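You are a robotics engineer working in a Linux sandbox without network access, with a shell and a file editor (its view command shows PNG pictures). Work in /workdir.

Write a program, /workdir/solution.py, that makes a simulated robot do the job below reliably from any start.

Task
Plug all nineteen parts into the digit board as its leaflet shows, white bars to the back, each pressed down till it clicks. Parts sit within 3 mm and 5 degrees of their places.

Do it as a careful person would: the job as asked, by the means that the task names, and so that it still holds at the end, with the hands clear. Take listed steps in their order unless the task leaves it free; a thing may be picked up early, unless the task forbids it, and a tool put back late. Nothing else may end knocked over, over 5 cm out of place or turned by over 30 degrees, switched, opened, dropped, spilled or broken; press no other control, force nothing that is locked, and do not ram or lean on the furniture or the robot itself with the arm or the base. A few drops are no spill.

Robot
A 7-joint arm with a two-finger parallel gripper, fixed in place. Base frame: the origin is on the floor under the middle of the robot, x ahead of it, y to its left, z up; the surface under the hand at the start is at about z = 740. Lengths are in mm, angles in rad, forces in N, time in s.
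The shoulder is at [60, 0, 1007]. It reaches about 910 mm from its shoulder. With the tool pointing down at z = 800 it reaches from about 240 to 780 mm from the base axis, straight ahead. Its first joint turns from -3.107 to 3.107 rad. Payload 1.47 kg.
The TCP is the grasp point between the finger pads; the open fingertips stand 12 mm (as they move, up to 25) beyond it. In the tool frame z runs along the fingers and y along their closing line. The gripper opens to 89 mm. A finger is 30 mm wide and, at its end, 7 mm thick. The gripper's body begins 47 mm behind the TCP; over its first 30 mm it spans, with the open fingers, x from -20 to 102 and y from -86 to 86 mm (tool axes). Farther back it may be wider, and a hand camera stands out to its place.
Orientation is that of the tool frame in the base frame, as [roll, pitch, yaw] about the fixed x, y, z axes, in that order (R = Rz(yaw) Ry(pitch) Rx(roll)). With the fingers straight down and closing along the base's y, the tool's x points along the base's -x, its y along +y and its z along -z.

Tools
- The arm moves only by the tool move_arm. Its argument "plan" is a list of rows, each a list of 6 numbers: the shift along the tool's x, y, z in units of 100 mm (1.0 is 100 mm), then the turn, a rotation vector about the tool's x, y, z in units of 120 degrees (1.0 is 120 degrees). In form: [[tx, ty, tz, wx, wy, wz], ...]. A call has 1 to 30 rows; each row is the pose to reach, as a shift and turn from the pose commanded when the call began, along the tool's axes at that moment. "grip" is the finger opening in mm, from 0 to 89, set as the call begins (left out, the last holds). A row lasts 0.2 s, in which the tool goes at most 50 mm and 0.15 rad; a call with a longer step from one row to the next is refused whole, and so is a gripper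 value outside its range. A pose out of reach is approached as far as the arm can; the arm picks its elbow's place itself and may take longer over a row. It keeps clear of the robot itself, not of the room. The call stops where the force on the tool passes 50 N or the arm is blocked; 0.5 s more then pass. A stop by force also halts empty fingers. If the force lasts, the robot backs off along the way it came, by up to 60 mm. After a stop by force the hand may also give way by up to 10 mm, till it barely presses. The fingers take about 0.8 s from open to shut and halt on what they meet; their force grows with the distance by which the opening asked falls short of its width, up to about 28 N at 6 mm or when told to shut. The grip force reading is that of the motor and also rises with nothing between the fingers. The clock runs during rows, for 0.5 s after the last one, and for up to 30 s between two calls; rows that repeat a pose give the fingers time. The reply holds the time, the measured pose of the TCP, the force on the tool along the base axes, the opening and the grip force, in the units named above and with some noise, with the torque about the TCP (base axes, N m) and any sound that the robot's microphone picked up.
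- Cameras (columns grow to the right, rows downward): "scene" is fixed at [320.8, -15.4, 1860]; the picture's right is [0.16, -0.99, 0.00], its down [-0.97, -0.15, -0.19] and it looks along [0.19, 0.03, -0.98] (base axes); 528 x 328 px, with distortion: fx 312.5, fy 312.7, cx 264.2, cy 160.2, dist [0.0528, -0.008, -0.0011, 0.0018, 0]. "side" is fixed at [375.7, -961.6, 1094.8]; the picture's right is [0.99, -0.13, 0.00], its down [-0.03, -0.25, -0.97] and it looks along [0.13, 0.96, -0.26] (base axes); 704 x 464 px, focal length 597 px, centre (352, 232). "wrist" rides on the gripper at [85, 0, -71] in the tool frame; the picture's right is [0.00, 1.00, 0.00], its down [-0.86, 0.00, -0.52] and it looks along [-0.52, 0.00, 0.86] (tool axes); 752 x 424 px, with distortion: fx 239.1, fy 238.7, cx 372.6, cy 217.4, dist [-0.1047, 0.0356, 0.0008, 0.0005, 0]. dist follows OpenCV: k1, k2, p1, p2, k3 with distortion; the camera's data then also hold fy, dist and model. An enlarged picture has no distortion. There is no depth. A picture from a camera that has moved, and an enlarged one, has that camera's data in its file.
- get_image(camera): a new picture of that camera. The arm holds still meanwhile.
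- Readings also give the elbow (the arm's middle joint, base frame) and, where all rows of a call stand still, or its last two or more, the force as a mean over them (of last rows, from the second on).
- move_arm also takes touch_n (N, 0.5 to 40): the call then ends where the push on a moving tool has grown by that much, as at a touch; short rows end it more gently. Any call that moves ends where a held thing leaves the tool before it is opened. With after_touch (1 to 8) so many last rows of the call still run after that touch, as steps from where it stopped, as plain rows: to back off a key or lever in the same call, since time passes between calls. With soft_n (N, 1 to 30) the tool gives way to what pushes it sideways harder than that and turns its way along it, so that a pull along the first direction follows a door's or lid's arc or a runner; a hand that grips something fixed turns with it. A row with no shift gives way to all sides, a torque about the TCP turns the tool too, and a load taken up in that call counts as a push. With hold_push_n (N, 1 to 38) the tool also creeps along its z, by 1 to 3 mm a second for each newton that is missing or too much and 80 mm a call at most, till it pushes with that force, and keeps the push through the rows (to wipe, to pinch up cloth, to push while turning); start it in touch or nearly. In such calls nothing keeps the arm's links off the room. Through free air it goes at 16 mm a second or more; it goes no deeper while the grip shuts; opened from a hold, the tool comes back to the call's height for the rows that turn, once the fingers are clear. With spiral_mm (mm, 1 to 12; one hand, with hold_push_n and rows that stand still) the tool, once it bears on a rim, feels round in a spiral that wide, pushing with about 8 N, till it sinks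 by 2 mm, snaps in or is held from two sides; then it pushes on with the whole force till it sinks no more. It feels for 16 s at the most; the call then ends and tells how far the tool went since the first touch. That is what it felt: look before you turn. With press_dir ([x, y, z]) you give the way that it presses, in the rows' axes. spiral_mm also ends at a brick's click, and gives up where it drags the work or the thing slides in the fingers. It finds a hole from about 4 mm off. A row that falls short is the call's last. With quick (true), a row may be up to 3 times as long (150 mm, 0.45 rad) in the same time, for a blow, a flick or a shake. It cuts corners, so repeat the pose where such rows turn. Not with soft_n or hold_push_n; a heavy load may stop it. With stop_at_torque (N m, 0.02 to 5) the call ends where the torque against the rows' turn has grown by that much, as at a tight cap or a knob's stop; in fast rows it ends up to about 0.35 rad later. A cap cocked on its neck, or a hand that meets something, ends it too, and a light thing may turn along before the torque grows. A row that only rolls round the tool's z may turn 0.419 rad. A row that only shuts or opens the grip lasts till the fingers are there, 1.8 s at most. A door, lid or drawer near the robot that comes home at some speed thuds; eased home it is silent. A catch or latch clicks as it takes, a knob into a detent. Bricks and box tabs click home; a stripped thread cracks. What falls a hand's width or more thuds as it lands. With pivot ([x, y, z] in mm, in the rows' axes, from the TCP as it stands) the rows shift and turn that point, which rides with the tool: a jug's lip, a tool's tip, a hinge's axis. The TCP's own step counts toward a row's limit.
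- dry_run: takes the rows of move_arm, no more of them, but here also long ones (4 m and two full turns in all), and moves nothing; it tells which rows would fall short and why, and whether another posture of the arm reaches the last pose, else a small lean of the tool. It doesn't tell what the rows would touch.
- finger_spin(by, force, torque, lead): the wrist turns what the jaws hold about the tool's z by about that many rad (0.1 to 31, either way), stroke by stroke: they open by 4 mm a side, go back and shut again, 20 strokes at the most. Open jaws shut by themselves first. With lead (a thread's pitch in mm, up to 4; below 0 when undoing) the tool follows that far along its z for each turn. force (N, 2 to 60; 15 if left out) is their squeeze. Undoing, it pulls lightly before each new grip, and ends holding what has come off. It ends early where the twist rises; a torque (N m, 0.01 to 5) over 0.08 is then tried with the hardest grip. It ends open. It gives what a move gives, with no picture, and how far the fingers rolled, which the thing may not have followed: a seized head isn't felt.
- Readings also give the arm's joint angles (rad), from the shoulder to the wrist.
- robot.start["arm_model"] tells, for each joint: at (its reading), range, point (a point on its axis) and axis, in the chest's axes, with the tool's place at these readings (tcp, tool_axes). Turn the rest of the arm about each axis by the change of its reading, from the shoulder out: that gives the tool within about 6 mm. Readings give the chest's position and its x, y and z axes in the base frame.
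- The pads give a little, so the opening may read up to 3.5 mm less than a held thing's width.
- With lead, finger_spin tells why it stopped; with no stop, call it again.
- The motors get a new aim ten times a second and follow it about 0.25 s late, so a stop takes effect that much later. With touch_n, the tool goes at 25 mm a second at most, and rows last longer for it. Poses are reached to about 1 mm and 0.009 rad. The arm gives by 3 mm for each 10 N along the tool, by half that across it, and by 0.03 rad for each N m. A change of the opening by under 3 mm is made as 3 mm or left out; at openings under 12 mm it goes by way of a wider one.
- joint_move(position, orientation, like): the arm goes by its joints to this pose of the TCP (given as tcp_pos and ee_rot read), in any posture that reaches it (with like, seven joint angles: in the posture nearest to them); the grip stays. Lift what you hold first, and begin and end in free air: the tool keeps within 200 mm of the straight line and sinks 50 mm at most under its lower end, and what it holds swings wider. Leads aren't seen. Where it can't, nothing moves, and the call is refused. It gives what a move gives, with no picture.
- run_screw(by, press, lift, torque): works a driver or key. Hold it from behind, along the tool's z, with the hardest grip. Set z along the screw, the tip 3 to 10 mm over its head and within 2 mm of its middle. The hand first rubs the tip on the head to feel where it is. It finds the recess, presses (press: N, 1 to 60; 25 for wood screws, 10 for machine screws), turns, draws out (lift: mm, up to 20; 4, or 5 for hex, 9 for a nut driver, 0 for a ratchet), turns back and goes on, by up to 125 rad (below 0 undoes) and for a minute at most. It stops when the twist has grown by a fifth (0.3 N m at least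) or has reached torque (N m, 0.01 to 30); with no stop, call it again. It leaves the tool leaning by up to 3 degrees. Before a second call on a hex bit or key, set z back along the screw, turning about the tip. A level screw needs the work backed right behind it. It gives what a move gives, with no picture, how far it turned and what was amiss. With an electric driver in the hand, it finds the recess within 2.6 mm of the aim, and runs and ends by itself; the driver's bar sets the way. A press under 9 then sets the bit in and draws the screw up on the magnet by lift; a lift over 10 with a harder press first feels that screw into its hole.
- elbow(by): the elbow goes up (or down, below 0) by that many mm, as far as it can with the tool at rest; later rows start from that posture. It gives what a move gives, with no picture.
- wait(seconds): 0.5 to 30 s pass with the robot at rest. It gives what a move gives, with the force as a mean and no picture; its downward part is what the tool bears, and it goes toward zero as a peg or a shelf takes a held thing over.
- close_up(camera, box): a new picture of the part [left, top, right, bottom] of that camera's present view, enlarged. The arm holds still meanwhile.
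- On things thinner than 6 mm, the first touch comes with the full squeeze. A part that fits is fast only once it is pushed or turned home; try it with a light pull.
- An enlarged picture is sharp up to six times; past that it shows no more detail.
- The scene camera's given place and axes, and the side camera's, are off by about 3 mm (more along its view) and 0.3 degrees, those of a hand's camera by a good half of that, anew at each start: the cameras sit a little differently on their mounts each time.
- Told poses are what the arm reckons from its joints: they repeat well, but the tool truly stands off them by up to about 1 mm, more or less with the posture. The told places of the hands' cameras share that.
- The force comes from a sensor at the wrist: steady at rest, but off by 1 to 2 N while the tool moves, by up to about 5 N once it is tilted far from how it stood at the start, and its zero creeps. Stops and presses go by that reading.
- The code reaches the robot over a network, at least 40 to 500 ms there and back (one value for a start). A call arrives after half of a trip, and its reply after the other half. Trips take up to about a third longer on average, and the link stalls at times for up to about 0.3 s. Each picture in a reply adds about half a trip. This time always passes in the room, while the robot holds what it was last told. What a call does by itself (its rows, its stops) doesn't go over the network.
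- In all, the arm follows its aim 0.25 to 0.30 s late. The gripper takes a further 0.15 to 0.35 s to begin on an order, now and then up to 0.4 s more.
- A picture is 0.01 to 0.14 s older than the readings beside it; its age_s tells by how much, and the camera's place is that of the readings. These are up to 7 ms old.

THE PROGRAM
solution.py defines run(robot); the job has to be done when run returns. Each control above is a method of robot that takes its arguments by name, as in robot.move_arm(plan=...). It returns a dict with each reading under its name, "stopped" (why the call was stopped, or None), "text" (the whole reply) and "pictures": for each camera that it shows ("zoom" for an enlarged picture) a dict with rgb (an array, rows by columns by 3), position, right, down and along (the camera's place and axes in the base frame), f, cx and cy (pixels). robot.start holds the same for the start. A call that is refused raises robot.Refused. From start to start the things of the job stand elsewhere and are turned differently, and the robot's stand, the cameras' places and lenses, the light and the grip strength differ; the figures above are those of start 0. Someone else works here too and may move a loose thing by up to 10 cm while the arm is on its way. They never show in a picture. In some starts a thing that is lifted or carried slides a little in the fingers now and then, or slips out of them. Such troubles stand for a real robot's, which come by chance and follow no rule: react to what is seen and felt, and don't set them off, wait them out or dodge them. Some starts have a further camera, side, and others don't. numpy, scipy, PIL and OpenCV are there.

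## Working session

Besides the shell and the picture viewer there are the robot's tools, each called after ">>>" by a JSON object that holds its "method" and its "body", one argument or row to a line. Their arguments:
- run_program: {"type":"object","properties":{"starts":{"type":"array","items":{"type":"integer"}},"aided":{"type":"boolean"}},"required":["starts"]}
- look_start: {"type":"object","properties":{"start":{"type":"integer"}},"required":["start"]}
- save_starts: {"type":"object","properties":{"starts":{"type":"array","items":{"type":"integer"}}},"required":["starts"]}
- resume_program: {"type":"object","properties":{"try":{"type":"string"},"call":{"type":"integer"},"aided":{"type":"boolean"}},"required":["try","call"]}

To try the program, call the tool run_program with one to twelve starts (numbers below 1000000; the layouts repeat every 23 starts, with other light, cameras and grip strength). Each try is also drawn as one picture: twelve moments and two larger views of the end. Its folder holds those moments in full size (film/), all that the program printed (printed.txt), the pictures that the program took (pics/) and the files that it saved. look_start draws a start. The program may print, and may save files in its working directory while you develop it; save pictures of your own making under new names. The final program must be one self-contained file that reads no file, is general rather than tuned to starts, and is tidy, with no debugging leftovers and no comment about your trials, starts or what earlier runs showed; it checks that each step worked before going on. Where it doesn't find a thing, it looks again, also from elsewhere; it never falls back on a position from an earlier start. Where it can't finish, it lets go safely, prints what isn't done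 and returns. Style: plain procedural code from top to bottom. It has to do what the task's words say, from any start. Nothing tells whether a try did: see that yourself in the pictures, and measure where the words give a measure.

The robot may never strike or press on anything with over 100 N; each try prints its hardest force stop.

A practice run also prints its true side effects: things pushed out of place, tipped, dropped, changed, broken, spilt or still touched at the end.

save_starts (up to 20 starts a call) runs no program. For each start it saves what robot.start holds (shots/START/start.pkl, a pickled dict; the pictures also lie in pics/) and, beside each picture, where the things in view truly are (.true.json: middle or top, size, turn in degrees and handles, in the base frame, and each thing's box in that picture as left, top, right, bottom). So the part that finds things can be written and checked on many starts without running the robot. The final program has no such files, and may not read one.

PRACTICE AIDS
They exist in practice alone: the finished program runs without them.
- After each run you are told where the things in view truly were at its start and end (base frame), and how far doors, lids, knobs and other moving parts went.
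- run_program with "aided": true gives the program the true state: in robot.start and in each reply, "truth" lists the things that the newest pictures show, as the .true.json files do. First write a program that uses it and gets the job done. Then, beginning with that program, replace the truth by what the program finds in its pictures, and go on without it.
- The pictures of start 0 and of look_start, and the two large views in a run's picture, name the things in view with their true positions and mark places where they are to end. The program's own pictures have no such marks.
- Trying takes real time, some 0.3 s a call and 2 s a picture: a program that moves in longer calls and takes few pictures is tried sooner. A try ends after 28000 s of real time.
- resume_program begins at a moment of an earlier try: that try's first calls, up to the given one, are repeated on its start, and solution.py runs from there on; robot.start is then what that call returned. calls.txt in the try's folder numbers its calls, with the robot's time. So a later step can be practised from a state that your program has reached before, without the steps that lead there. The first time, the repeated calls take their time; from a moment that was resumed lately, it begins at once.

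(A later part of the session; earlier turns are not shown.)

```bash
cd /workdir && cat src/10_head.py src/20_pictures.py
```

```text
"""Plug the nineteen parts into the digit board in the leaflet's order.

Lengths are in mm. A pose is a 4 x 4 matrix, and a box is a pose with a low and a high corner.
A part's frame has its origin in the middle of the body's underside, z away from the pins and y along
the pair of pins; plugged in, it has the axes of the board, whose x points to the back and whose y
points to the left.
"""
from functools import lru_cache
from itertools import product
from types import SimpleNamespace

import cv2
import numpy as np
from scipy import ndimage
from scipy.linalg import block_diag
from scipy.optimize import least_squares
from scipy.spatial import cKDTree
from scipy.spatial.transform import Rotation

# The kit: body size, pins, and the box of what sits on top (middle x, length, width, height).
PAIR = [(0, -9.5), (0, 9.5)]
KINDS = {
    "display": ((62, 44, 19), [(22, -14), (22, 14), (-22, 0)], (-4, 46, 32, 8)),
    "decoder": ((58, 42, 20), [(20, -12), (20, 12), (-8, -12), (-20, 12)], (-2, 22, 11, 7)),
    "beige": ((14, 32, 20), PAIR, (0, 5, 16, 4)),
    "green": ((18, 32, 20), PAIR, (0, 11, 11, 6)),
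    "blue": ((14, 32, 20), PAIR, (0, 5, 16, 4)),
    "black": ((12, 30, 22), PAIR, (0, 2, 19, 0.3)),
    "red": ((12, 30, 22), PAIR, (0, 2, 19, 0.3)),
    "rack": ((262, 118, 20), [], (0, 0, 0, 0)),
}
PIN_LENGTH, PIN_RADIUS, BEVEL = 14.0, 2.0, 1.2
SIDES, LINKS = ((1, 0, 0), (0, 1, 0)), ("red", "black")

# The leaflet's steps: which part goes where on the board. Columns are filled from the back.
PLACES = (
    [("display", 0, -118), ("decoder", 0, 22)]
    + [("beige", x, -46) for x in range(84, -85, -28)]
    + [("green", x, 84) for x in range(63, -64, -42)]
    + [("blue", x, 138) for x in range(63, -64, -42)]
    + [("red", 72, 22), ("black", -72, 22)]
)
SOCKETS = np.array([(x + a, y + b, 0) for kind, x, y in PLACES for a, b in KINDS[kind][1]], float)
BOARD_LENGTH, BOARD_WIDTH, BOARD_HEIGHT = 224.0, 330.0, 24.0
TABLE_GUESS, FULL_STRETCH = 740.0, 646.0

# Heights over the table for the hand's lowest point: where swings begin and end, and on the way.
SWING_HEIGHT, PASSING_HEIGHT = 72.0, 58.0

# How far the held part's pins are, towards the camera's side of the hand, from where its outline puts them.
PIN_LEAD = 0.6

# Grades of a part's fit to the pictures.
SURE, LIKELY, POSSIBLE = 2.05, 1.6, 1.0

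UP, DOWN = np.array([0.0, 0.0, 1.0]), np.diag([1.0, -1.0, -1.0])

# What the program knows of the arm and the bench.
arm = SimpleNamespace()
bench = SimpleNamespace()
dice = np.random.default_rng(1)


class Setback(Exception):
    """A step didn't work; the caller makes the hand safe and tries again."""


class Refusal(Setback):
    """The robot wouldn't begin a move."""


# ---------------------------------------------------------------- geometry

def turn(axis, degrees):
    return Rotation.from_euler(axis, degrees, degrees=True).as_matrix()


def pose(rotation=np.eye(3), position=(0, 0, 0)):
    """One pose, or a stack of them where the arguments are stacks."""
    rotation, position = np.asarray(rotation, float), np.asarray(position, float)
    result = np.zeros(np.broadcast_shapes(rotation.shape[:-2], position.shape[:-1]) + (4, 4))
    result[..., :3, :3], result[..., :3, 3], result[..., 3, 3] = rotation, position, 1
    return result


def squared_up(axes):
    """The rotation whose columns are closest to three axes given with rounding errors."""
    return Rotation.from_matrix(np.transpose(axes)).as_matrix()


def shifted(frame, by):
    return pose(position=by) @ frame


def carry(frame, points):
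    """Points given in a frame, expressed in that frame's parent."""
    points = np.asarray(points, float)
    origin = frame[..., None, :3, 3] if frame.ndim > 2 and points.ndim > 1 else frame[..., :3, 3]
    return points @ np.swapaxes(frame[..., :3, :3], -1, -2) + origin


def nudged(frame, step, about=(0, 0, 0)):
    """The frame shifted by step[:3] and turned by step[3:] round a point, all in its own axes."""
    step = np.asarray(step, float)
    rotation = Rotation.from_rotvec(step[..., 3:].reshape(-1, 3)).as_matrix().reshape(step.shape[:-1] + (3, 3))
    return frame @ pose(rotation, step[..., :3] + about - rotation @ np.asarray(about, float))


def angle_between(a, b):
    trace = np.einsum("...ij,...ij->...", a[..., :3, :3], b[..., :3, :3])
    return np.degrees(np.arccos(np.clip((trace - 1) / 2, -1, 1)))


def length(vectors):
    return np.sqrt(np.einsum("...i,...i->...", vectors, vectors))


def unit(vectors):
    return vectors / (length(vectors)[..., None] + 1e-9)


def box(frame, low, high):
    return frame, np.minimum(low, high).astype(float), np.maximum(low, high).astype(float)


def box_faces(low, high, spacing, inset=False):
    """Points on the six faces of a box, with their normals and the area that each stands for."""
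    low, high = np.array(low, float), np.array(high, float)
    counts = np.maximum(np.ceil((high - low) / spacing), 1).astype(int)
    cells = (high - low) / counts
    ticks = [a + (np.arange(n) + 0.5) * c if inset else np.linspace(a, b, n + 1)
             for a, b, n, c in zip(low, high, counts, cells)]
    rows = []
    for axis, side in product(range(3), (-1, 1)):
        lines = [[high[k] if side > 0 else low[k]] if k == axis else ticks[k] for k in range(3)]
        rows += [(*point, *(side * np.eye(3)[axis]), cells.prod() / cells[axis]) for point in product(*lines)]
    rows = np.array(rows)
    return rows[:, :3], rows[:, 3:6], rows[:, 6]


def skin(boxes, spacing):
    """Points all over some boxes."""
    return np.unique(np.vstack([carry(frame, box_faces(low, high, spacing)[0]) for frame, low, high in boxes]), axis=0)


def distance_to(points, boxes, limit=30.0):
    """How far each point is from the nearest box, negative inside one, and no more than limit."""
    flat = points.reshape(-1, 3)
    result, (x, y, z) = np.full(len(flat), float(limit)), np.ascontiguousarray(flat.T)
    for frame, low, high in boxes:
        middle, half = carry(frame, (low + high) / 2), (high - low) / 2
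        span = abs(frame[:3, :3]) @ half + limit
        near = np.flatnonzero((z < middle[2] + span[2]) & (abs(x - middle[0]) < span[0]) & (abs(y - middle[1]) < span[1]))
        if len(near):
            beyond = abs((flat[near] - middle) @ frame[:3, :3]) - half
            inside = np.minimum(np.maximum(np.maximum(beyond[:, 0], beyond[:, 1]), beyond[:, 2]), 0)
            result[near] = np.minimum(result[near], length(np.maximum(beyond, 0)) + inside)
    return result.reshape(points.shape[:-1])


def boxes_near(points, boxes, reach):
    return [solid for solid in boxes if distance_to(points, [solid], reach).min() < reach]


def first_hit(eye, rays, boxes):
    """After how many times its own length each ray from the eye meets a box."""
    result = np.full(rays.shape[:-1], 1e4).ravel()
    for frame, low, high in boxes:
        start = frame[:3, :3].T @ (eye - frame[:3, 3])
        rate = 1 / (frame[:3, :3].T @ rays.reshape(-1, 3).T + 1e-9)
        a, b = (low - start)[:, None] * rate, (high - start)[:, None] * rate
        enter, leave = np.minimum(a, b).max(0), np.maximum(a, b).min(0)
        result = np.where((enter < leave) & (leave > 0), np.minimum(result, enter), result)
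    return result.reshape(rays.shape[:-1])


def hidden(points, eye, boxes):
    return first_hit(eye, points - eye, boxes) < 1


# ---------------------------------------------------------------- the shapes of things

def is_large(kind):
    return len(KINDS[kind][1]) > 2


def body_middle(kind):
    return np.array([0, 0, KINDS[kind][0][2] / 2])


def part_boxes(kind, frame=np.eye(4)):
    """The body, what sits on top, and the pins."""
    (x, y, z), pins, (middle, top_x, top_y, top_z) = KINDS[kind]
    return [box(frame, (-x / 2, -y / 2, 0), (x / 2, y / 2, z)),
            box(frame, (middle - top_x / 2, -top_y / 2, z), (middle + top_x / 2, top_y / 2, z + top_z))] + [
        box(frame, (a - PIN_RADIUS, b - PIN_RADIUS, -PIN_LENGTH), (a + PIN_RADIUS, b + PIN_RADIUS, 0)) for a, b in pins]


@lru_cache(None)
def part_skin(kind):
    return skin(part_boxes(kind), 7.0)


def finger_tip(width):
    """How far the fingertips stand beyond the TCP; they move on an arc."""
    return np.sqrt(55 ** 2 - (width / 2 - 9) ** 2) - 30


def finger_boxes(width, frame=np.eye(4)):
    half, tip = width / 2, finger_tip(width)
    return [box(frame, (-across, side * (half + inner), tip - back), (across, side * (half + outer), tip - front))
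            for side in (-1, 1) for across, inner, outer, front, back in ((15, 0, 7, 0, 42), (9, 7, 13.5, 10.5, 42))]


def hand_boxes(width):
    """The hand behind the fingers: the linkage, the body, the plug box, the camera and its stalk."""
    half, tip, same = width / 2, finger_tip(width), np.eye(4)
    return [box(same, (-16, -half - 24, tip - 60), (16, half + 24, tip - 40)),
            box(same, (-16, -half - 44, -82), (16, half + 44, tip - 58)),
            box(same, (-27, -50, -100), (27, 50, -44)),
            box(same, (-40, -44, -280), (40, 44, -100)),
            box(same, (-56, -17, -120), (-30, 17, -81)),
            box(pose(turn("y", -31), (92, 0, -83)), (-15, -16, -14), (15, 16, 14)),
            box(pose(turn("y", 45), (65, 0, -122)), (-9, -9, -42), (9, 9, 42))]


def over_board(point, margin):
    return bool((abs(carry(np.linalg.inv(bench.board), point)[:2]) - margin < (BOARD_LENGTH / 2, BOARD_WIDTH / 2)).all())


def new_part(kind, frame, quality, failures=()):
    """A loose part; its failures are the tool's poses with which it has been tried."""
    return SimpleNamespace(kind=kind, frame=frame, middle=carry(frame, body_middle(kind)), quality=quality, failures=list(failures))


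def fixed_boxes(trim=0.0):
    """The table, the board with its feet, the racks, the leaflets (less a trim) and the parts that are plugged in."""
    x, y, board = BOARD_LENGTH / 2, BOARD_WIDTH / 2, bench.board
    return ([box(board, (-900, -900, -200), (900, 900, -BOARD_HEIGHT)), box(board, (-x, -y, -200), (x, y, 0))]
            + [box(board, (a * x, b * 125, -40), (a * (x + 20), b * 149, 4 - BOARD_HEIGHT)) for a, b in product((-1, 1), repeat=2)]
            + [part_boxes("rack", rack)[0] for rack in bench.racks]
            + [box(frame, low + trim, high - trim) for frame, low, high in bench.leaflets]
            + [solid for kind, frame in bench.plugged for solid in part_boxes(kind, frame)[:2]])


def loose_boxes(but=None):
    """The clutter and the loose parts, except for shadows that might be the black link."""
    parts = [part for part in bench.parts if part is not but and (part.kind != "black" or part.quality > LIKELY)]
    return bench.clutter + [solid for part in parts for solid in part_boxes(part.kind, part.frame)]


# ---------------------------------------------------------------- pictures

def make_view(picture, hand=()):
    """A picture with the places of its camera and the tool, and the fingers that stand in it."""
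    told = pose(squared_up([picture[key] for key in ("right", "down", "along")]), picture["position"])
    return SimpleNamespace(rgb=np.asarray(picture["rgb"], np.float32), told=told, frame=corrected(told), tool=arm.pose,
                           focal=picture["f"], centre=np.array([picture["cx"], picture["cy"]]),
                           maps={}, hand=list(hand), screens=[], grazing=0.0, rim=0.0)


def corrected(told):
    """A told pose of the hand's camera, put right by the calibration."""
    return shifted(told, -arm.camera_offset) @ arm.camera_error


def project(view, points):
    local = (points - view.frame[:3, 3]) @ view.frame[:3, :3]
    return local[..., :2] * (view.focal / np.maximum(local[..., 2:], 1)) + view.centre


def rays_through(view, pixels):
    flat = (np.asarray(pixels, float) - view.centre) / view.focal
    return np.concatenate([flat, np.ones_like(flat[..., :1])], -1) @ view.frame[:3, :3].T


def on_level(view, pixels, height):
    """Where the rays through these pixels meet a level plane."""
    rays = rays_through(view, pixels)
    return view.frame[:3, 3] + rays * ((height - view.frame[2, 3]) / rays[..., 2:])


def pixel_grid(view, stride):
    return np.stack(np.meshgrid(*(np.arange(0, size, stride) for size in view.rgb.shape[1::-1])), -1)


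def in_picture(view, pixels, margin=1):
    (rows, columns), u, v = view.rgb.shape[:2], pixels[..., 0], pixels[..., 1]
    return (u >= margin) & (v >= margin) & (u < columns - margin) & (v < rows - margin)


def sample(image, pixels):
    """The image's values at any array of places, interpolated."""
    count = pixels.size // 2
    grid = np.zeros((count // 256 + 1, 256, 2), np.float32)
    grid.reshape(-1, 2)[:count] = np.clip(pixels.reshape(-1, 2), -9, 9999)
    values = cv2.remap(image, grid, None, cv2.INTER_LINEAR, borderMode=cv2.BORDER_REPLICATE)
    return values.reshape((-1,) + image.shape[2:])[:count].reshape(pixels.shape[:-1] + image.shape[2:])


def showing(views, point, margin=14.0):
    """The views that have a point and so many mm round it in the picture, the nearest first."""
    ranges = [length(view.frame[:3, 3] - point) for view in views]
    return [views[k] for k in np.argsort(ranges) if in_picture(views[k], project(views[k], point), margin * views[k].focal / ranges[k])]


def facing(views, point, solids, claimed=(), size=55.0, most=4, margin=14.0):
    """The nearest views that show a point, each with the solids that may hide its surroundings and their depth.

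    What the claimed boxes explain in a picture counts as hidden too.
    """
    chosen = showing(views, point, margin)[:most]
    for view in chosen:
        eye, grid = view.frame[:3, 3], pixel_grid(view, 2)
        line = np.linspace(point, eye, 16)[:-2]
        view.screens = boxes_near(line, [*solids, *claimed, *view.hand], size)
        near = length(grid - project(view, point)) < size * view.focal / length(eye - point)
        view.depth = np.full(near.shape, 1e4, np.float32)
        rays = rays_through(view, grid[near])
        free = first_hit(eye, rays, boxes_near(point, claimed, 2 * size)) == 1e4
        view.depth[near] = first_hit(eye, rays, view.screens) * free
    return chosen


def log_colour(view):
    """The logarithm of each channel, relative to the board's white."""
    if "log" not in view.maps:
        view.maps["log"] = np.log(cv2.GaussianBlur(view.rgb, (0, 0), 0.9) / bench.white + 0.03).astype(np.float32)
    return view.maps["log"]


def table_light(view):
    """How bright the table is in this picture, or would be; paper is about twice as bright."""
    grid = pixel_grid(view, 12)
    paper = first_hit(view.frame[:3, 3], rays_through(view, grid), fixed_boxes()[1:2] + bench.leaflets) < 1e4
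    return np.percentile(sample(log_colour(view), grid)[..., 1] - 0.55 * paper, 60)


def pixels_for(view, size):
    """About how many pixels so many mm on the table take up."""
    return int(size * view.focal / max(view.frame[2, 3] - bench.table, 150)) | 1


def near_brass(view, size):
    """How much the most brass-like pixel within a circle of so many mm looks like brass."""
    if size not in view.maps:
        disc = cv2.getStructuringElement(cv2.MORPH_ELLIPSE, (pixels_for(view, size),) * 2)
        view.maps[size] = cv2.dilate(colour_map(view, "brass"), disc)
    return view.maps[size]


def darkness(view, light):
    """How much darker each pixel is than its surroundings, beyond the shade at the foot of the board and the racks."""
    eye, rays = view.frame[:3, 3], rays_through(view, pixel_grid(view, 2))
    walls = fixed_boxes()[1:2] + [part_boxes("rack", rack)[0] for rack in bench.racks]
    met = eye + rays * first_hit(eye, rays, fixed_boxes()[:1] + walls)[..., None]
    shade = sum(0.7 * np.exp(-np.maximum(distance_to(met, [wall], 40), 0) / 10) for wall in walls) * (met[..., 2] < bench.table + 19)
    lit = np.minimum(light + cv2.resize(shade.astype(np.float32), light.shape[::-1]), 0.1)
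    around = np.maximum(ndimage.grey_closing(cv2.blur(lit, (5, 5)), pixels_for(view, 55)), -0.45)
    return around - lit + 0.4 * near_brass(view, 13) + near_brass(view, 3)


def colour_map(view, name):
    """From 0 to 1, how much each pixel looks like the named material."""
    if name not in view.maps:
        r, g, b = cv2.split(log_colour(view))
        red, warm, light = r - g, g - b, np.maximum(np.maximum(r, g), b) - table_light(view)
        rust, tint = red - warm / 2, np.hypot(red, warm)
        margins = {
            "display": lambda: [(rust - 0.27) / 0.1, (warm - 0.25 * red) / 0.1],
            "decoder": lambda: [(warm - 0.55) / 0.15, (-0.1 - rust) / 0.06],
            "beige": lambda: [(warm - 0.15) / 0.06, (0.028 - rust) / 0.04, (rust + 0.12) / 0.06, (light + 1.3) / 0.3],
            "green": lambda: [(-0.22 - red) / 0.15, (warm - 0.08) / 0.1],
            "blue": lambda: [(-0.22 - warm) / 0.12, (0.6 * red - warm) / 0.1],
            "red": lambda: [(red - 0.45) / 0.2, (0.25 * red - warm) / 0.1],
            "black": lambda: [(darkness(view, light) - 0.36) / 0.25, (np.clip(-light - 0.45, 0.3, 0.55) + near_brass(view, 3) - tint) / 0.1],
            "brass": lambda: [(g - ndimage.grey_opening(g, pixels_for(view, 6)) - 0.35) / 0.15, (warm - 0.28) / 0.1, (0.1 - rust) / 0.1],
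            "rack": lambda: [(warm - 0.2) / 0.06, (rust - 0.025) / 0.04, (0.27 - rust) / 0.1],
            "bar": lambda: [(0.25 - tint) / 0.1, (light + 0.7) / 0.2],
            "paper": lambda: [(light - 0.2) / 0.2, (0.2 - tint) / 0.1],
            "thing": lambda: [np.maximum(tint - 0.25, np.minimum(light - 0.25, g - ndimage.grey_opening(g, 55) - 0.3)) / 0.1],
        }[name]()
        view.maps[name] = np.clip(0.5 + np.min(margins, 0), 0, 1).astype(np.float32)
    return view.maps[name]


def vote(views, points, names, solids, claimed=()):
    """For each material, the mean over the views in which a point is in sight, and how many those are."""
    sums, counts = np.zeros((len(names),) + points.shape[:-1]), np.zeros(points.shape[:-1])
    for view in views:
        eye, pixels, rays = view.frame[:3, 3], project(view, points), rays_through(view, pixel_grid(view, 3))
        depth = first_hit(eye, rays, solids + view.hand) * (first_hit(eye, rays, claimed) == 1e4)
        seen = in_picture(view, pixels, 2)
        columns, rows = np.round(pixels[seen] / 3).astype(int).T
        seen[seen] = (points[seen] - eye) @ view.frame[:3, 2] < depth[rows, columns]
        counts += seen
        for total, name in zip(sums, names):
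            shown = colour_map(view, name) * (1 + near_brass(view, 13) if name == "black" else 1)
            total[seen] += sample(shown, pixels[seen])
    return sums / np.maximum(counts, 1), counts
```

```bash
cd /workdir && cat src/30_fit.py src/50_board.py
```

```text
# ---------------------------------------------------------------- the pose of a part

@lru_cache(None)
def face_samples(kind):
    """Points on the body where it shows its own colour, with normals and shares of a typical view's area."""
    (_, low, high), (_, top_low, top_high) = part_boxes(kind)[:2]
    points, normals, areas = box_faces(low, high, max(4.0, (high - low).max() / 12), inset=True)
    bare = ~((points >= top_low - 0.5) & (points <= top_high + 0.5)).all(1)
    if is_large(kind):
        bare &= (normals[:, 2] < 1) | (points[:, 0] < high[0] - 8)
    return points[bare], normals[bare], 4 * areas[bare] / areas.sum()


@lru_cache(None)
def edge_samples(kind):
    """Points inside the body's rounded edges, with the normals of the two faces that meet there; the links are rounder."""
    _, low, high = part_boxes(kind)[0]
    rows, bevel = [], BEVEL + 0.27 * (kind in LINKS)
    for along, first, second in product(range(3), (-1, 1), (-1, 1)):
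        one, two = first * np.eye(3)[(along + 1) % 3], second * np.eye(3)[(along + 2) % 3]
        corner = np.where(one + two > 0, high - bevel, low + bevel)
        for corner[along] in np.arange(low[along] + 2, high[along] - 1.9, max(1.5, (high - low).max() / 40)):
            rows.append((*corner, *one, *two))
    return np.hsplit(np.array(rows), 3)


def coverage(kind, poses, views):
    """For each pose, how much of the body is seen in its own colour, and how much in another.

    The black link looks like any shadow, so its brass strip counts extra.
    """
    points, normals, areas = face_samples(kind)
    points, facets = np.vstack([points.T, np.ones(len(points))]).astype(np.float32), (normals.T * areas).astype(np.float32)
    right, wrong = np.zeros((2, len(poses)))
    for view in views:
        local = (np.linalg.inv(view.frame) @ poses)[:, :3]
        sight = np.einsum("nij,ni->nj", local[:, :, :3], -unit(local @ np.append(body_middle(kind), 1)))
        weights = np.maximum(sight.astype(np.float32) @ facets, 0)
        lens = np.array([[view.focal, 0, view.centre[0]], [0, view.focal, view.centre[1]], [0, 0, 1]])
        u, v, depth = (np.swapaxes(lens @ local, 0, 1).astype(np.float32).reshape(-1, 4) @ points).reshape(3, len(poses), -1)
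        u, v = u / depth, v / depth
        seen = depth < cv2.remap(view.depth, u / 2, v / 2, cv2.INTER_NEAREST)
        colour = cv2.remap(colour_map(view, kind), u, v, cv2.INTER_LINEAR) * seen
        right += (weights * colour).sum(1)
        wrong += (weights * (np.float32(0.9) * seen + np.float32(0.1) - colour)).sum(1)
        if kind == "black":
            strip = project(view, carry(poses, [(0, y, KINDS[kind][0][2]) for y in range(-9, 10, 3)]))
            right += np.clip(sight[:, 2], 0, 0.4) * sum(sample(near_brass(view, size), strip).mean(1) for size in (2, 6))
    return right / len(views), wrong / len(views)


def best_covers(kind, poses, views, spread, keep=20, rounds=8):
    """Improves the most promising poses by ever smaller random steps; the best come first."""
    poses = poses[np.argsort(np.subtract(*coverage(kind, poses, views)))[-keep:]]
    for scale in np.geomspace(1, 0.25, rounds):
        steps = dice.normal(size=(len(poses), 12, 6)) * spread * scale
        steps[:, 0] = 0
        tries = nudged(poses[:, None], steps, body_middle(kind))
        scores = np.subtract(*coverage(kind, tries.reshape(-1, 4, 4), views)).reshape(len(poses), -1)
        poses = tries[np.arange(len(poses)), scores.argmax(1)]
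    return poses[np.argsort(-scores.max(1))]


def outline(kind, frame, view):
    """Points on the body's visible edges: place, direction across the edge, and whether on the silhouette."""
    corners, one, two = edge_samples(kind)
    eye = view.frame[:3, 3]
    sight = unit(carry(np.linalg.inv(frame), eye) - corners)
    a, b = (one * sight).sum(1, keepdims=True), (two * sight).sum(1, keepdims=True)
    outer, inner = a * b <= 0, np.minimum(a, b) > 0.06
    across = unit(np.where(outer, abs(b) * one + abs(a) * two, b * one - a * two))
    points = corners + np.where(outer, (BEVEL - view.rim) * across, BEVEL * unit(one + two))
    grazed = ((a > 0) & (a < view.grazing)) | ((b > 0) & (b < view.grazing))
    placed, (_, low, high) = carry(frame, points), part_boxes(kind)[1]
    seen = ((outer | inner) & ~grazed)[:, 0] & in_picture(view, project(view, placed), 4)
    seen &= ~hidden(placed, eye, view.screens + [box(frame, low + (-1, -1, 0.5), high + (1, 1, 0.5))])
    return points[seen], across[seen], outer[seen, 0]


def profiles(kind, frame, view, reach):
    """Across each outline point, at offsets up to reach mm: the picture's slope, and how well the colours suit an edge."""
    points, across, outer = outline(kind, frame, view)
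    pixels = project(view, carry(frame, points))
    per_mm = (project(view, carry(frame, points + 0.1 * across)) - pixels) * 10
    scale = view.focal / length(frame[:3, 3] - view.frame[:3, 3])
    step = max(0.1, 0.5 / scale)
    wide = int(round(max(0.7, 2 / scale) / step))
    offsets = np.arange(-int(reach / step) - wide - 1, int(reach / step) + wide + 2) * step
    lines = pixels[:, None] + per_mm[:, None] * offsets[:, None]
    colours, inside = np.exp(sample(log_colour(view), lines) / 2), sample(colour_map(view, kind), lines)
    slope = length(colours[:, wide + 1:1 - wide] - colours[:, wide - 1:-1 - wide]) / (step * scale)
    before, after = inside[:, :-2 * wide], inside[:, 2 * wide:]
    suits = np.where(outer[:, None], (before + 0.1) * (1.2 - after), np.minimum(before, after) + 0.1)
    return points, across, outer, offsets[wide:-wide], slope, np.minimum(suits, 1)


def refine(kind, frame, views, slack=(5, 5, 5, 0.3, 0.3, 0.3), reaches=(2.5, 2.0, 1.5, 1.0, 0.8)):
    """Moves the pose till the outline lies on the pictures' edges.

    slack tells how far it may be off: along and about each of its axes, or as a covariance matrix.
    """
    middle, moved = body_middle(kind), np.zeros(6)
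    stiffness = np.linalg.inv(slack if np.ndim(slack) == 2 else np.diag(np.square(slack)))
    for reach in reaches:
        normal, pull = stiffness.copy(), -stiffness @ moved
        for view in views:
            points, across, outer, offsets, slope, suits = profiles(kind, frame, view, reach)
            index = np.arange(len(points))
            best = np.argmax((slope * suits * np.exp(-(offsets / reach) ** 2))[:, 1:-1], 1) + 1
            a, b, c = slope[index, best - 1], slope[index, best], slope[index, best + 1]
            found = offsets[best] + (offsets[1] - offsets[0]) * np.clip((a - c) / np.minimum(2 * (a - 2 * b + c), -1e-9), -1, 1)
            weights = np.clip(b * suits[index, best] / 0.03, 0, 1) ** 2 * np.where(outer, 1, 0.5)
            weights = weights / (1 + (found / (0.4 * reach)) ** 2) ** 2 / 0.4 ** 2
            jacobian = np.hstack([across, np.cross(points - middle, across)])
            normal += jacobian.T * weights @ jacobian
            pull += jacobian.T @ (weights * found)
        step = np.linalg.solve(normal, pull)
        frame, moved = nudged(frame, step, middle), moved + step
    return frame


def edge_support(kind, frame, views):
    """What share of the outline lies on crisp edges, as opposed to plain surfaces and soft shadows."""
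    hits, count = 0.0, 10.0
    for view in views:
        pixel = length(frame[:3, 3] - view.frame[:3, 3]) / view.focal
        tolerance = max(0.4, pixel)
        _, _, outer, offsets, slope, suits = profiles(kind, frame, view, tolerance + 3 * pixel)
        peak = ((slope - 1.5 * np.minimum(slope[:, :1], slope[:, -1:])) * np.sqrt(suits))[:, abs(offsets) <= tolerance].max(1)
        crisp = np.clip(peak / 0.008, 0, 1) * (abs(offsets[(slope * suits).argmax(1)]) < tolerance + pixel)
        weights = np.where(outer, 1, 0.5)
        hits, count = hits + weights @ crisp, count + weights.sum()
    return hits / count


def marks_seen(kind, frame, views):
    """From -1 to 1, how well the pins, and the white bar, resistor or button, show where this pose has them."""
    (size_x, _, size_z), pins, top = KINDS[kind]
    shafts = carry(frame, [(x, y, -z) for x, y in pins for z in (3, 5, 7, 9, 11)])
    if is_large(kind):
        crown = carry(frame, [(size_x / 2 - 5, y, size_z + 0.1) for y in range(-14, 15, 2)])
    else:
        crown = carry(frame, [(0, y, size_z + top[3] + 0.1) for y in range(-4, 5, 2)])
    total, count = 0.0, 2.0
    for view in views:
        eye, screens = view.frame[:3, 3], view.screens + part_boxes(kind, frame)[:1 + is_large(kind)]
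        across = np.cross(unit(shafts - eye), frame[:3, 2])
        lines = project(view, shafts[:, None] + unit(across)[:, None] * np.array([-3.6, -1.4, -0.7, 0, 0.7, 1.4, 3.6])[:, None])
        light = sample(log_colour(view), lines).mean(-1)
        left, right = light[:, 1:-1] - light[:, :1], light[:, 1:-1] - light[:, -1:]
        ridge = np.maximum(np.minimum(left, right), 0.6 * np.minimum(-left, -right)).max(1)
        weights = length(across) * (in_picture(view, lines[:, 3]) & ~hidden(shafts, eye, screens))
        total, count = total + weights @ (np.clip(ridge / 0.1, 0, 2) - 1), count + weights.sum()
        pixels = project(view, crown)
        marked = colour_map(view, "bar") if is_large(kind) else near_brass(view, 2) if kind == "black" else 1 - colour_map(view, kind)
        shown = sample(marked, pixels)
        weights = (kind != "red") * (in_picture(view, pixels) & ~hidden(crown, eye, screens)) * max(unit(eye - crown[0]) @ frame[:3, 2], 0)
        total, count = total + weights @ (2 * shown - 1), count + weights.sum()
    return total / count


def agreement(kind, frame, views):
    """What share of a part's visible body has its colour at this pose, and how much of it is visible."""
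    right, wrong = np.ravel(coverage(kind, frame[None], views))
    return right / (right + wrong + 0.02), right + wrong


def graded(kind, frame, views, others):
    """A part at this pose, with a grade for how well it suits the pictures and rests on what is there."""
    ground = boxes_near(frame[:3, 3], fixed_boxes(), 70)
    surface = carry(frame, part_skin(kind))
    solid = surface[part_skin(kind)[:, 2] >= 0] if frame[2, 2] > 0.85 else surface
    sunk, afloat = -distance_to(solid, ground).min(), distance_to(surface, ground + others).min()
    fill, support, marks = agreement(kind, frame, views)[0], edge_support(kind, frame, views), marks_seen(kind, frame, views)
    quality = fill + support + 0.4 * marks - 0.08 * max(sunk - 2, afloat - 2, 0)
    return new_part(kind, frame, quality)


def laid_flat(kind, frame, views):
    """The nearest pose with a face level, resting on the table or the board if it is about to."""
    axis = np.sign(frame[2, :3]) * (abs(frame[2, :3]) == abs(frame[2, :3]).max())
    frame = nudged(frame, np.r_[0, 0, 0, np.cross(axis, frame[2, :3])], body_middle(kind))
    gap = min(bench.table + np.array([0, BOARD_HEIGHT]) - carry(frame, part_skin(kind))[:, 2].min(), key=abs)
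    rests = abs(gap) < 2.5
    slack = np.r_[np.where(rests * axis, 0.01, 2), np.where(axis, 0.05, 1e-4)]
    return refine(kind, shifted(frame, rests * gap * UP), views, slack, (1.0, 0.8))


def judged(kind, frame, views, others):
    """The part that a rough pose leads to, once refined and turned the way that its marks show."""
    for _ in range(3):
        frame, before = refine(kind, frame, views, reaches=(2.5, 2.5, 2.0, 1.5)), frame
        if length(frame[:3, 3] - before[:3, 3]) + 0.3 * angle_between(frame, before) < 2:
            break
    twists = np.pi * (np.eye(4, 3, -1) if is_large(kind) else np.outer(np.arange(0, 4, 1 if kind == "green" else 2) / 2, (0, 1, 0)))
    flips = [refine(kind, flip, views, (2, 2, 2, 0.04, 0.04, 0.04), (1.5, 1.0, 0.8))
             for flip in nudged(frame, np.hstack([0 * twists, twists]), body_middle(kind))]
    part = max((graded(kind, flip, views, others) for flip in flips), key=lambda part: part.quality)
    if abs(part.frame[2, :3]).max() > np.cos(np.radians(14)):
        flat = graded(kind, laid_flat(kind, part.frame, views), views, others)
        may_lean = distance_to(carry(part.frame, part_skin(kind)), fixed_boxes()[1:] + others).min() < 3
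        if flat.quality > part.quality - (0.06 if may_lean else 0.3):
            return flat
    return part


def rough_poses(kind, seed, views):
    """Poses at which a part near a point covers its colour in the views: a flat one, then any others."""
    sight = unit(sum(unit(view.frame[:3, 3] - seed) for view in views))
    spread = np.repeat([4.0 if is_large(kind) else 2.0, 0.12], 3)

    def scattered(rotations):
        heights = dice.uniform(bench.table + 5, max(seed[2], bench.table + 22) + 8, len(rotations))
        middles = seed + np.outer((heights - seed[2]) / sight[2], sight) + dice.normal(size=(len(heights), 3)) * spread[:3]
        return pose(rotations, middles - rotations @ body_middle(kind))

    resting = np.eye(3) if is_large(kind) else turn("y", 90)
    flat = scattered(turn("z", np.arange(0.0, 360, 1)) @ resting)
    yield best_covers(kind, flat, views, spread * (1, 1, 1, *abs(resting[2])), keep=6)[0]
    anyhow = best_covers(kind, scattered(Rotation.random(1000, random_state=dice).as_matrix()), views, spread, keep=36)
    distinct = []
    for frame in best_covers(kind, anyhow, views, spread / 2, keep=20):
        if all(abs(frame[:3, :3].T @ other[:3, :3]).trace() < 2.93 for other in distinct):
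            distinct.append(frame)
            yield frame


def fit_part(kind, seed, views, others, guess=None):
    """The likeliest part near a point; the search ends early where the answer is clear either way."""
    options = [] if guess is None else [judged(kind, guess, views, others)]
    poses = rough_poses(kind, seed, views)
    for hopeless in (-9, -9, 0.6, 0.9, 1.0, 1.1, 1.1):
        best = max((part.quality for part in options), default=0)
        frame = next(poses, None) if hopeless < best < SURE else None
        if frame is None:
            break
        options.append(judged(kind, frame, views, others))
    return max(options, key=lambda part: part.quality)


def seeds_of(kind, points, share):
    """The middles of the lumps of a part's size in a grid of votes, the clearest first."""
    size = 13 if is_large(kind) else 4
    level = ndimage.uniform_filter(share, (size, size, 1))
    level -= 0.5 * ndimage.uniform_filter(share, (size + 16, size + 16, 1)) + 0.01 * np.arange(share.shape[2])
    level += dice.uniform(0, 1e-4, level.shape)
    peaks = (level == ndimage.maximum_filter(level, (size + 1, size + 1, 11))) & (level > (0.12 if is_large(kind) else 0.25))
    return points[peaks][np.argsort(-level[peaks])][:8 + 2 * sum(kind == place[0] for place in PLACES)]


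def find_parts(views, low, high, kinds, guesses, others):
    """The parts of these kinds that the views show between two corners, trying the guesses first.

    The others are known parts, which are not looked for.
    """
    parts, doubtful = [], []

    def claimed():
        known = bench.plugged + [(part.kind, part.frame) for part in others + parts]
        return [solid for kind, frame in known for solid in part_boxes(kind, frame)[:2]]

    def consider(kind, seed, guess=None):
        near = facing(views, seed, fixed_boxes(), claimed()) if distance_to(seed, claimed()) > 3 else []
        if len(near) > 1:
            part = fit_part(kind, seed, near, claimed(), guess)
            if part.quality > POSSIBLE and distance_to(part.middle, claimed()) > 3:
                (parts if part.quality > LIKELY else doubtful).append(part)

    for old in guesses:
        consider(old.kind, old.middle, old.frame)
    axes = np.arange(low[0], high[0], 4.0), np.arange(low[1], high[1], 4.0), bench.table + np.array([7, 14, 22, 31, 42, 54])
    points = np.stack(np.meshgrid(*axes, indexing="ij"), -1)
    shares, counts = vote(views, points, kinds, fixed_boxes()[1:], claimed())
    for kind, share in zip(kinds, shares * (counts > 1)):
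        for seed in seeds_of(kind, points, share):
            consider(kind, seed)
    for part in sorted(doubtful, key=lambda part: -part.quality):
        if distance_to(part.middle, claimed()) > 5:
            parts.append(part)
    return parts


# ---------------------------------------------------------------- the board and the calibration

def dark_spots(view, height, radius=2.1):
    """Pixels in the middle of dark round spots that could be holes in a level surface."""
    size = radius * view.focal / np.linalg.norm(on_level(view, view.centre, height) - view.frame[:3, 3])
    light = view.rgb.max(2)
    disc = cv2.getStructuringElement(cv2.MORPH_ELLIPSE, (2 * int(2.2 * size) + 5,) * 2)
    ground = cv2.morphologyEx(cv2.GaussianBlur(light, (0, 0), 1), cv2.MORPH_CLOSE, disc)
    dark = cv2.GaussianBlur(light, (0, 0), 0.7) < 0.42 * ground
    _, _, stats, middles = cv2.connectedComponentsWithStats(dark.astype(np.uint8))
    width, tall, area = stats[:, 2:].T
    round_ones = (np.maximum(width, tall) < 1.7 * np.minimum(width, tall)) & (area > 0.6 * width * tall)
    return middles[round_ones & (area > 0.8 * size ** 2) & (area < 7 * size ** 2) & in_picture(view, middles, 2 * size)]


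def match_pattern(spots, pattern, yaws, tolerance=4.0):
    """The level pose that lays most of the pattern on the spots, and how many that are."""
    best, tree = (np.eye(4), 0), cKDTree(spots)
    for yaw in yaws:
        turned = pattern @ turn("z", yaw).T
        offsets = (spots[:, None] - turned[::1 + len(pattern) // 6]).reshape(-1, 3)
        distances = tree.query(offsets[:, None] + turned, distance_upper_bound=tolerance)[0]
        counts = np.maximum(1 - (distances / tolerance) ** 4, 0).sum(1)
        if counts.max() > best[1]:
            best = pose(turn("z", yaw), offsets[counts.argmax()]), counts.max()
    return best


def socket_sightings(view, board, tolerance):
    """The sockets that a view shows, and their pixels."""
    pixels = dark_spots(view, board[2, 3])
    distances, nearest = cKDTree(carry(board, SOCKETS)).query(on_level(view, pixels, board[2, 3]))
    return SOCKETS[nearest[distances < tolerance]], pixels[distances < tolerance]


def camera_offset(views):
    """How far the camera's told places are shifted in the base frame against the tool's readings."""
    rows = [np.hstack([view.tool[:3, :3], np.eye(3)]) for view in views] + [np.eye(3, 6, 3) * [[0.1], [0.1], [0.7]]]
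    gaps = [view.told[:3, 3] - view.tool[:3, 3] for view in views] + [np.zeros(3)]
    return np.linalg.lstsq(np.vstack(rows), np.concatenate(gaps), rcond=None)[0][3:]


def calibrate(views, board):
    """Fits the board's pose and the camera's error to the sockets seen from all sides."""
    def placed(values):
        arm.camera_error = nudged(np.eye(4), values[:6])
        for view in views:
            view.frame = corrected(view.told)
        return nudged(board, [*values[6:9], 0, 0, values[9]])

    def misses(values):
        frame = placed(values)
        errors = [(project(view, carry(frame, sockets)) - pixels).ravel() for view, (sockets, pixels) in zip(views, seen)]
        return np.concatenate(errors + [values[:3] / 2, values[3:6] / 0.004])

    values = np.zeros(10)
    for tolerance in (5.0, 2.0):
        frame = placed(values)
        seen = [socket_sightings(view, frame, tolerance) for view in views]
        values = least_squares(misses, values, loss="soft_l1", f_scale=0.5, x_scale="jac").x
    bench.board = placed(values)
    bench.table = bench.board[2, 3] - BOARD_HEIGHT


def paper_white(views):
    """The colour of the board's paper, against which all colours are judged."""
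    points = carry(bench.board, [(x, y, 0) for x in range(-100, 101, 5) for y in range(-155, 156, 5)])
    colours = np.vstack([sample(view.rgb, project(view, points))[in_picture(view, project(view, points))] for view in views])
    colours = colours[colours.max(1) < 248]
    white = np.median(colours[colours.sum(1) > np.percentile(colours.sum(1), 40)], 0)
    return white * 140 / white[1]


def find_board():
    """Looks over the table till the sockets' pattern shows, then measures it from several sides; gives those views."""
    views, height = [], bench.table + BOARD_HEIGHT
    for x, y in product((580, 430, 700), (50, -200, 300)):
        for view in look(np.array([x, y, height]), 330, 215, from_above, (0,)):
            spots = on_level(view, dark_spots(view, height), height)
            board, count = match_pattern(spots, SOCKETS, np.arange(-40, 40.1, 1.0)) if len(spots) > 20 else (None, 0)
            if count > 22:
                views = [view]
        if views:
            break
    else:
        return []
    for yaw, sight in ((0, (0, 0, 1)), (80, (0, 0.3, 0.95)), (-80, (0, -0.3, 0.95)), (0, (-0.5, 0, 0.85)), (0, (0.4, 0, 0.9))):
        views += look(board[:3, 3], 250, 215, lambda sights: 5 * length(sights - sight), (yaw,))
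    arm.camera_offset = camera_offset(views)
    calibrate(views, shifted(board, -arm.camera_offset))
    bench.white = paper_white(views)
    return views
```

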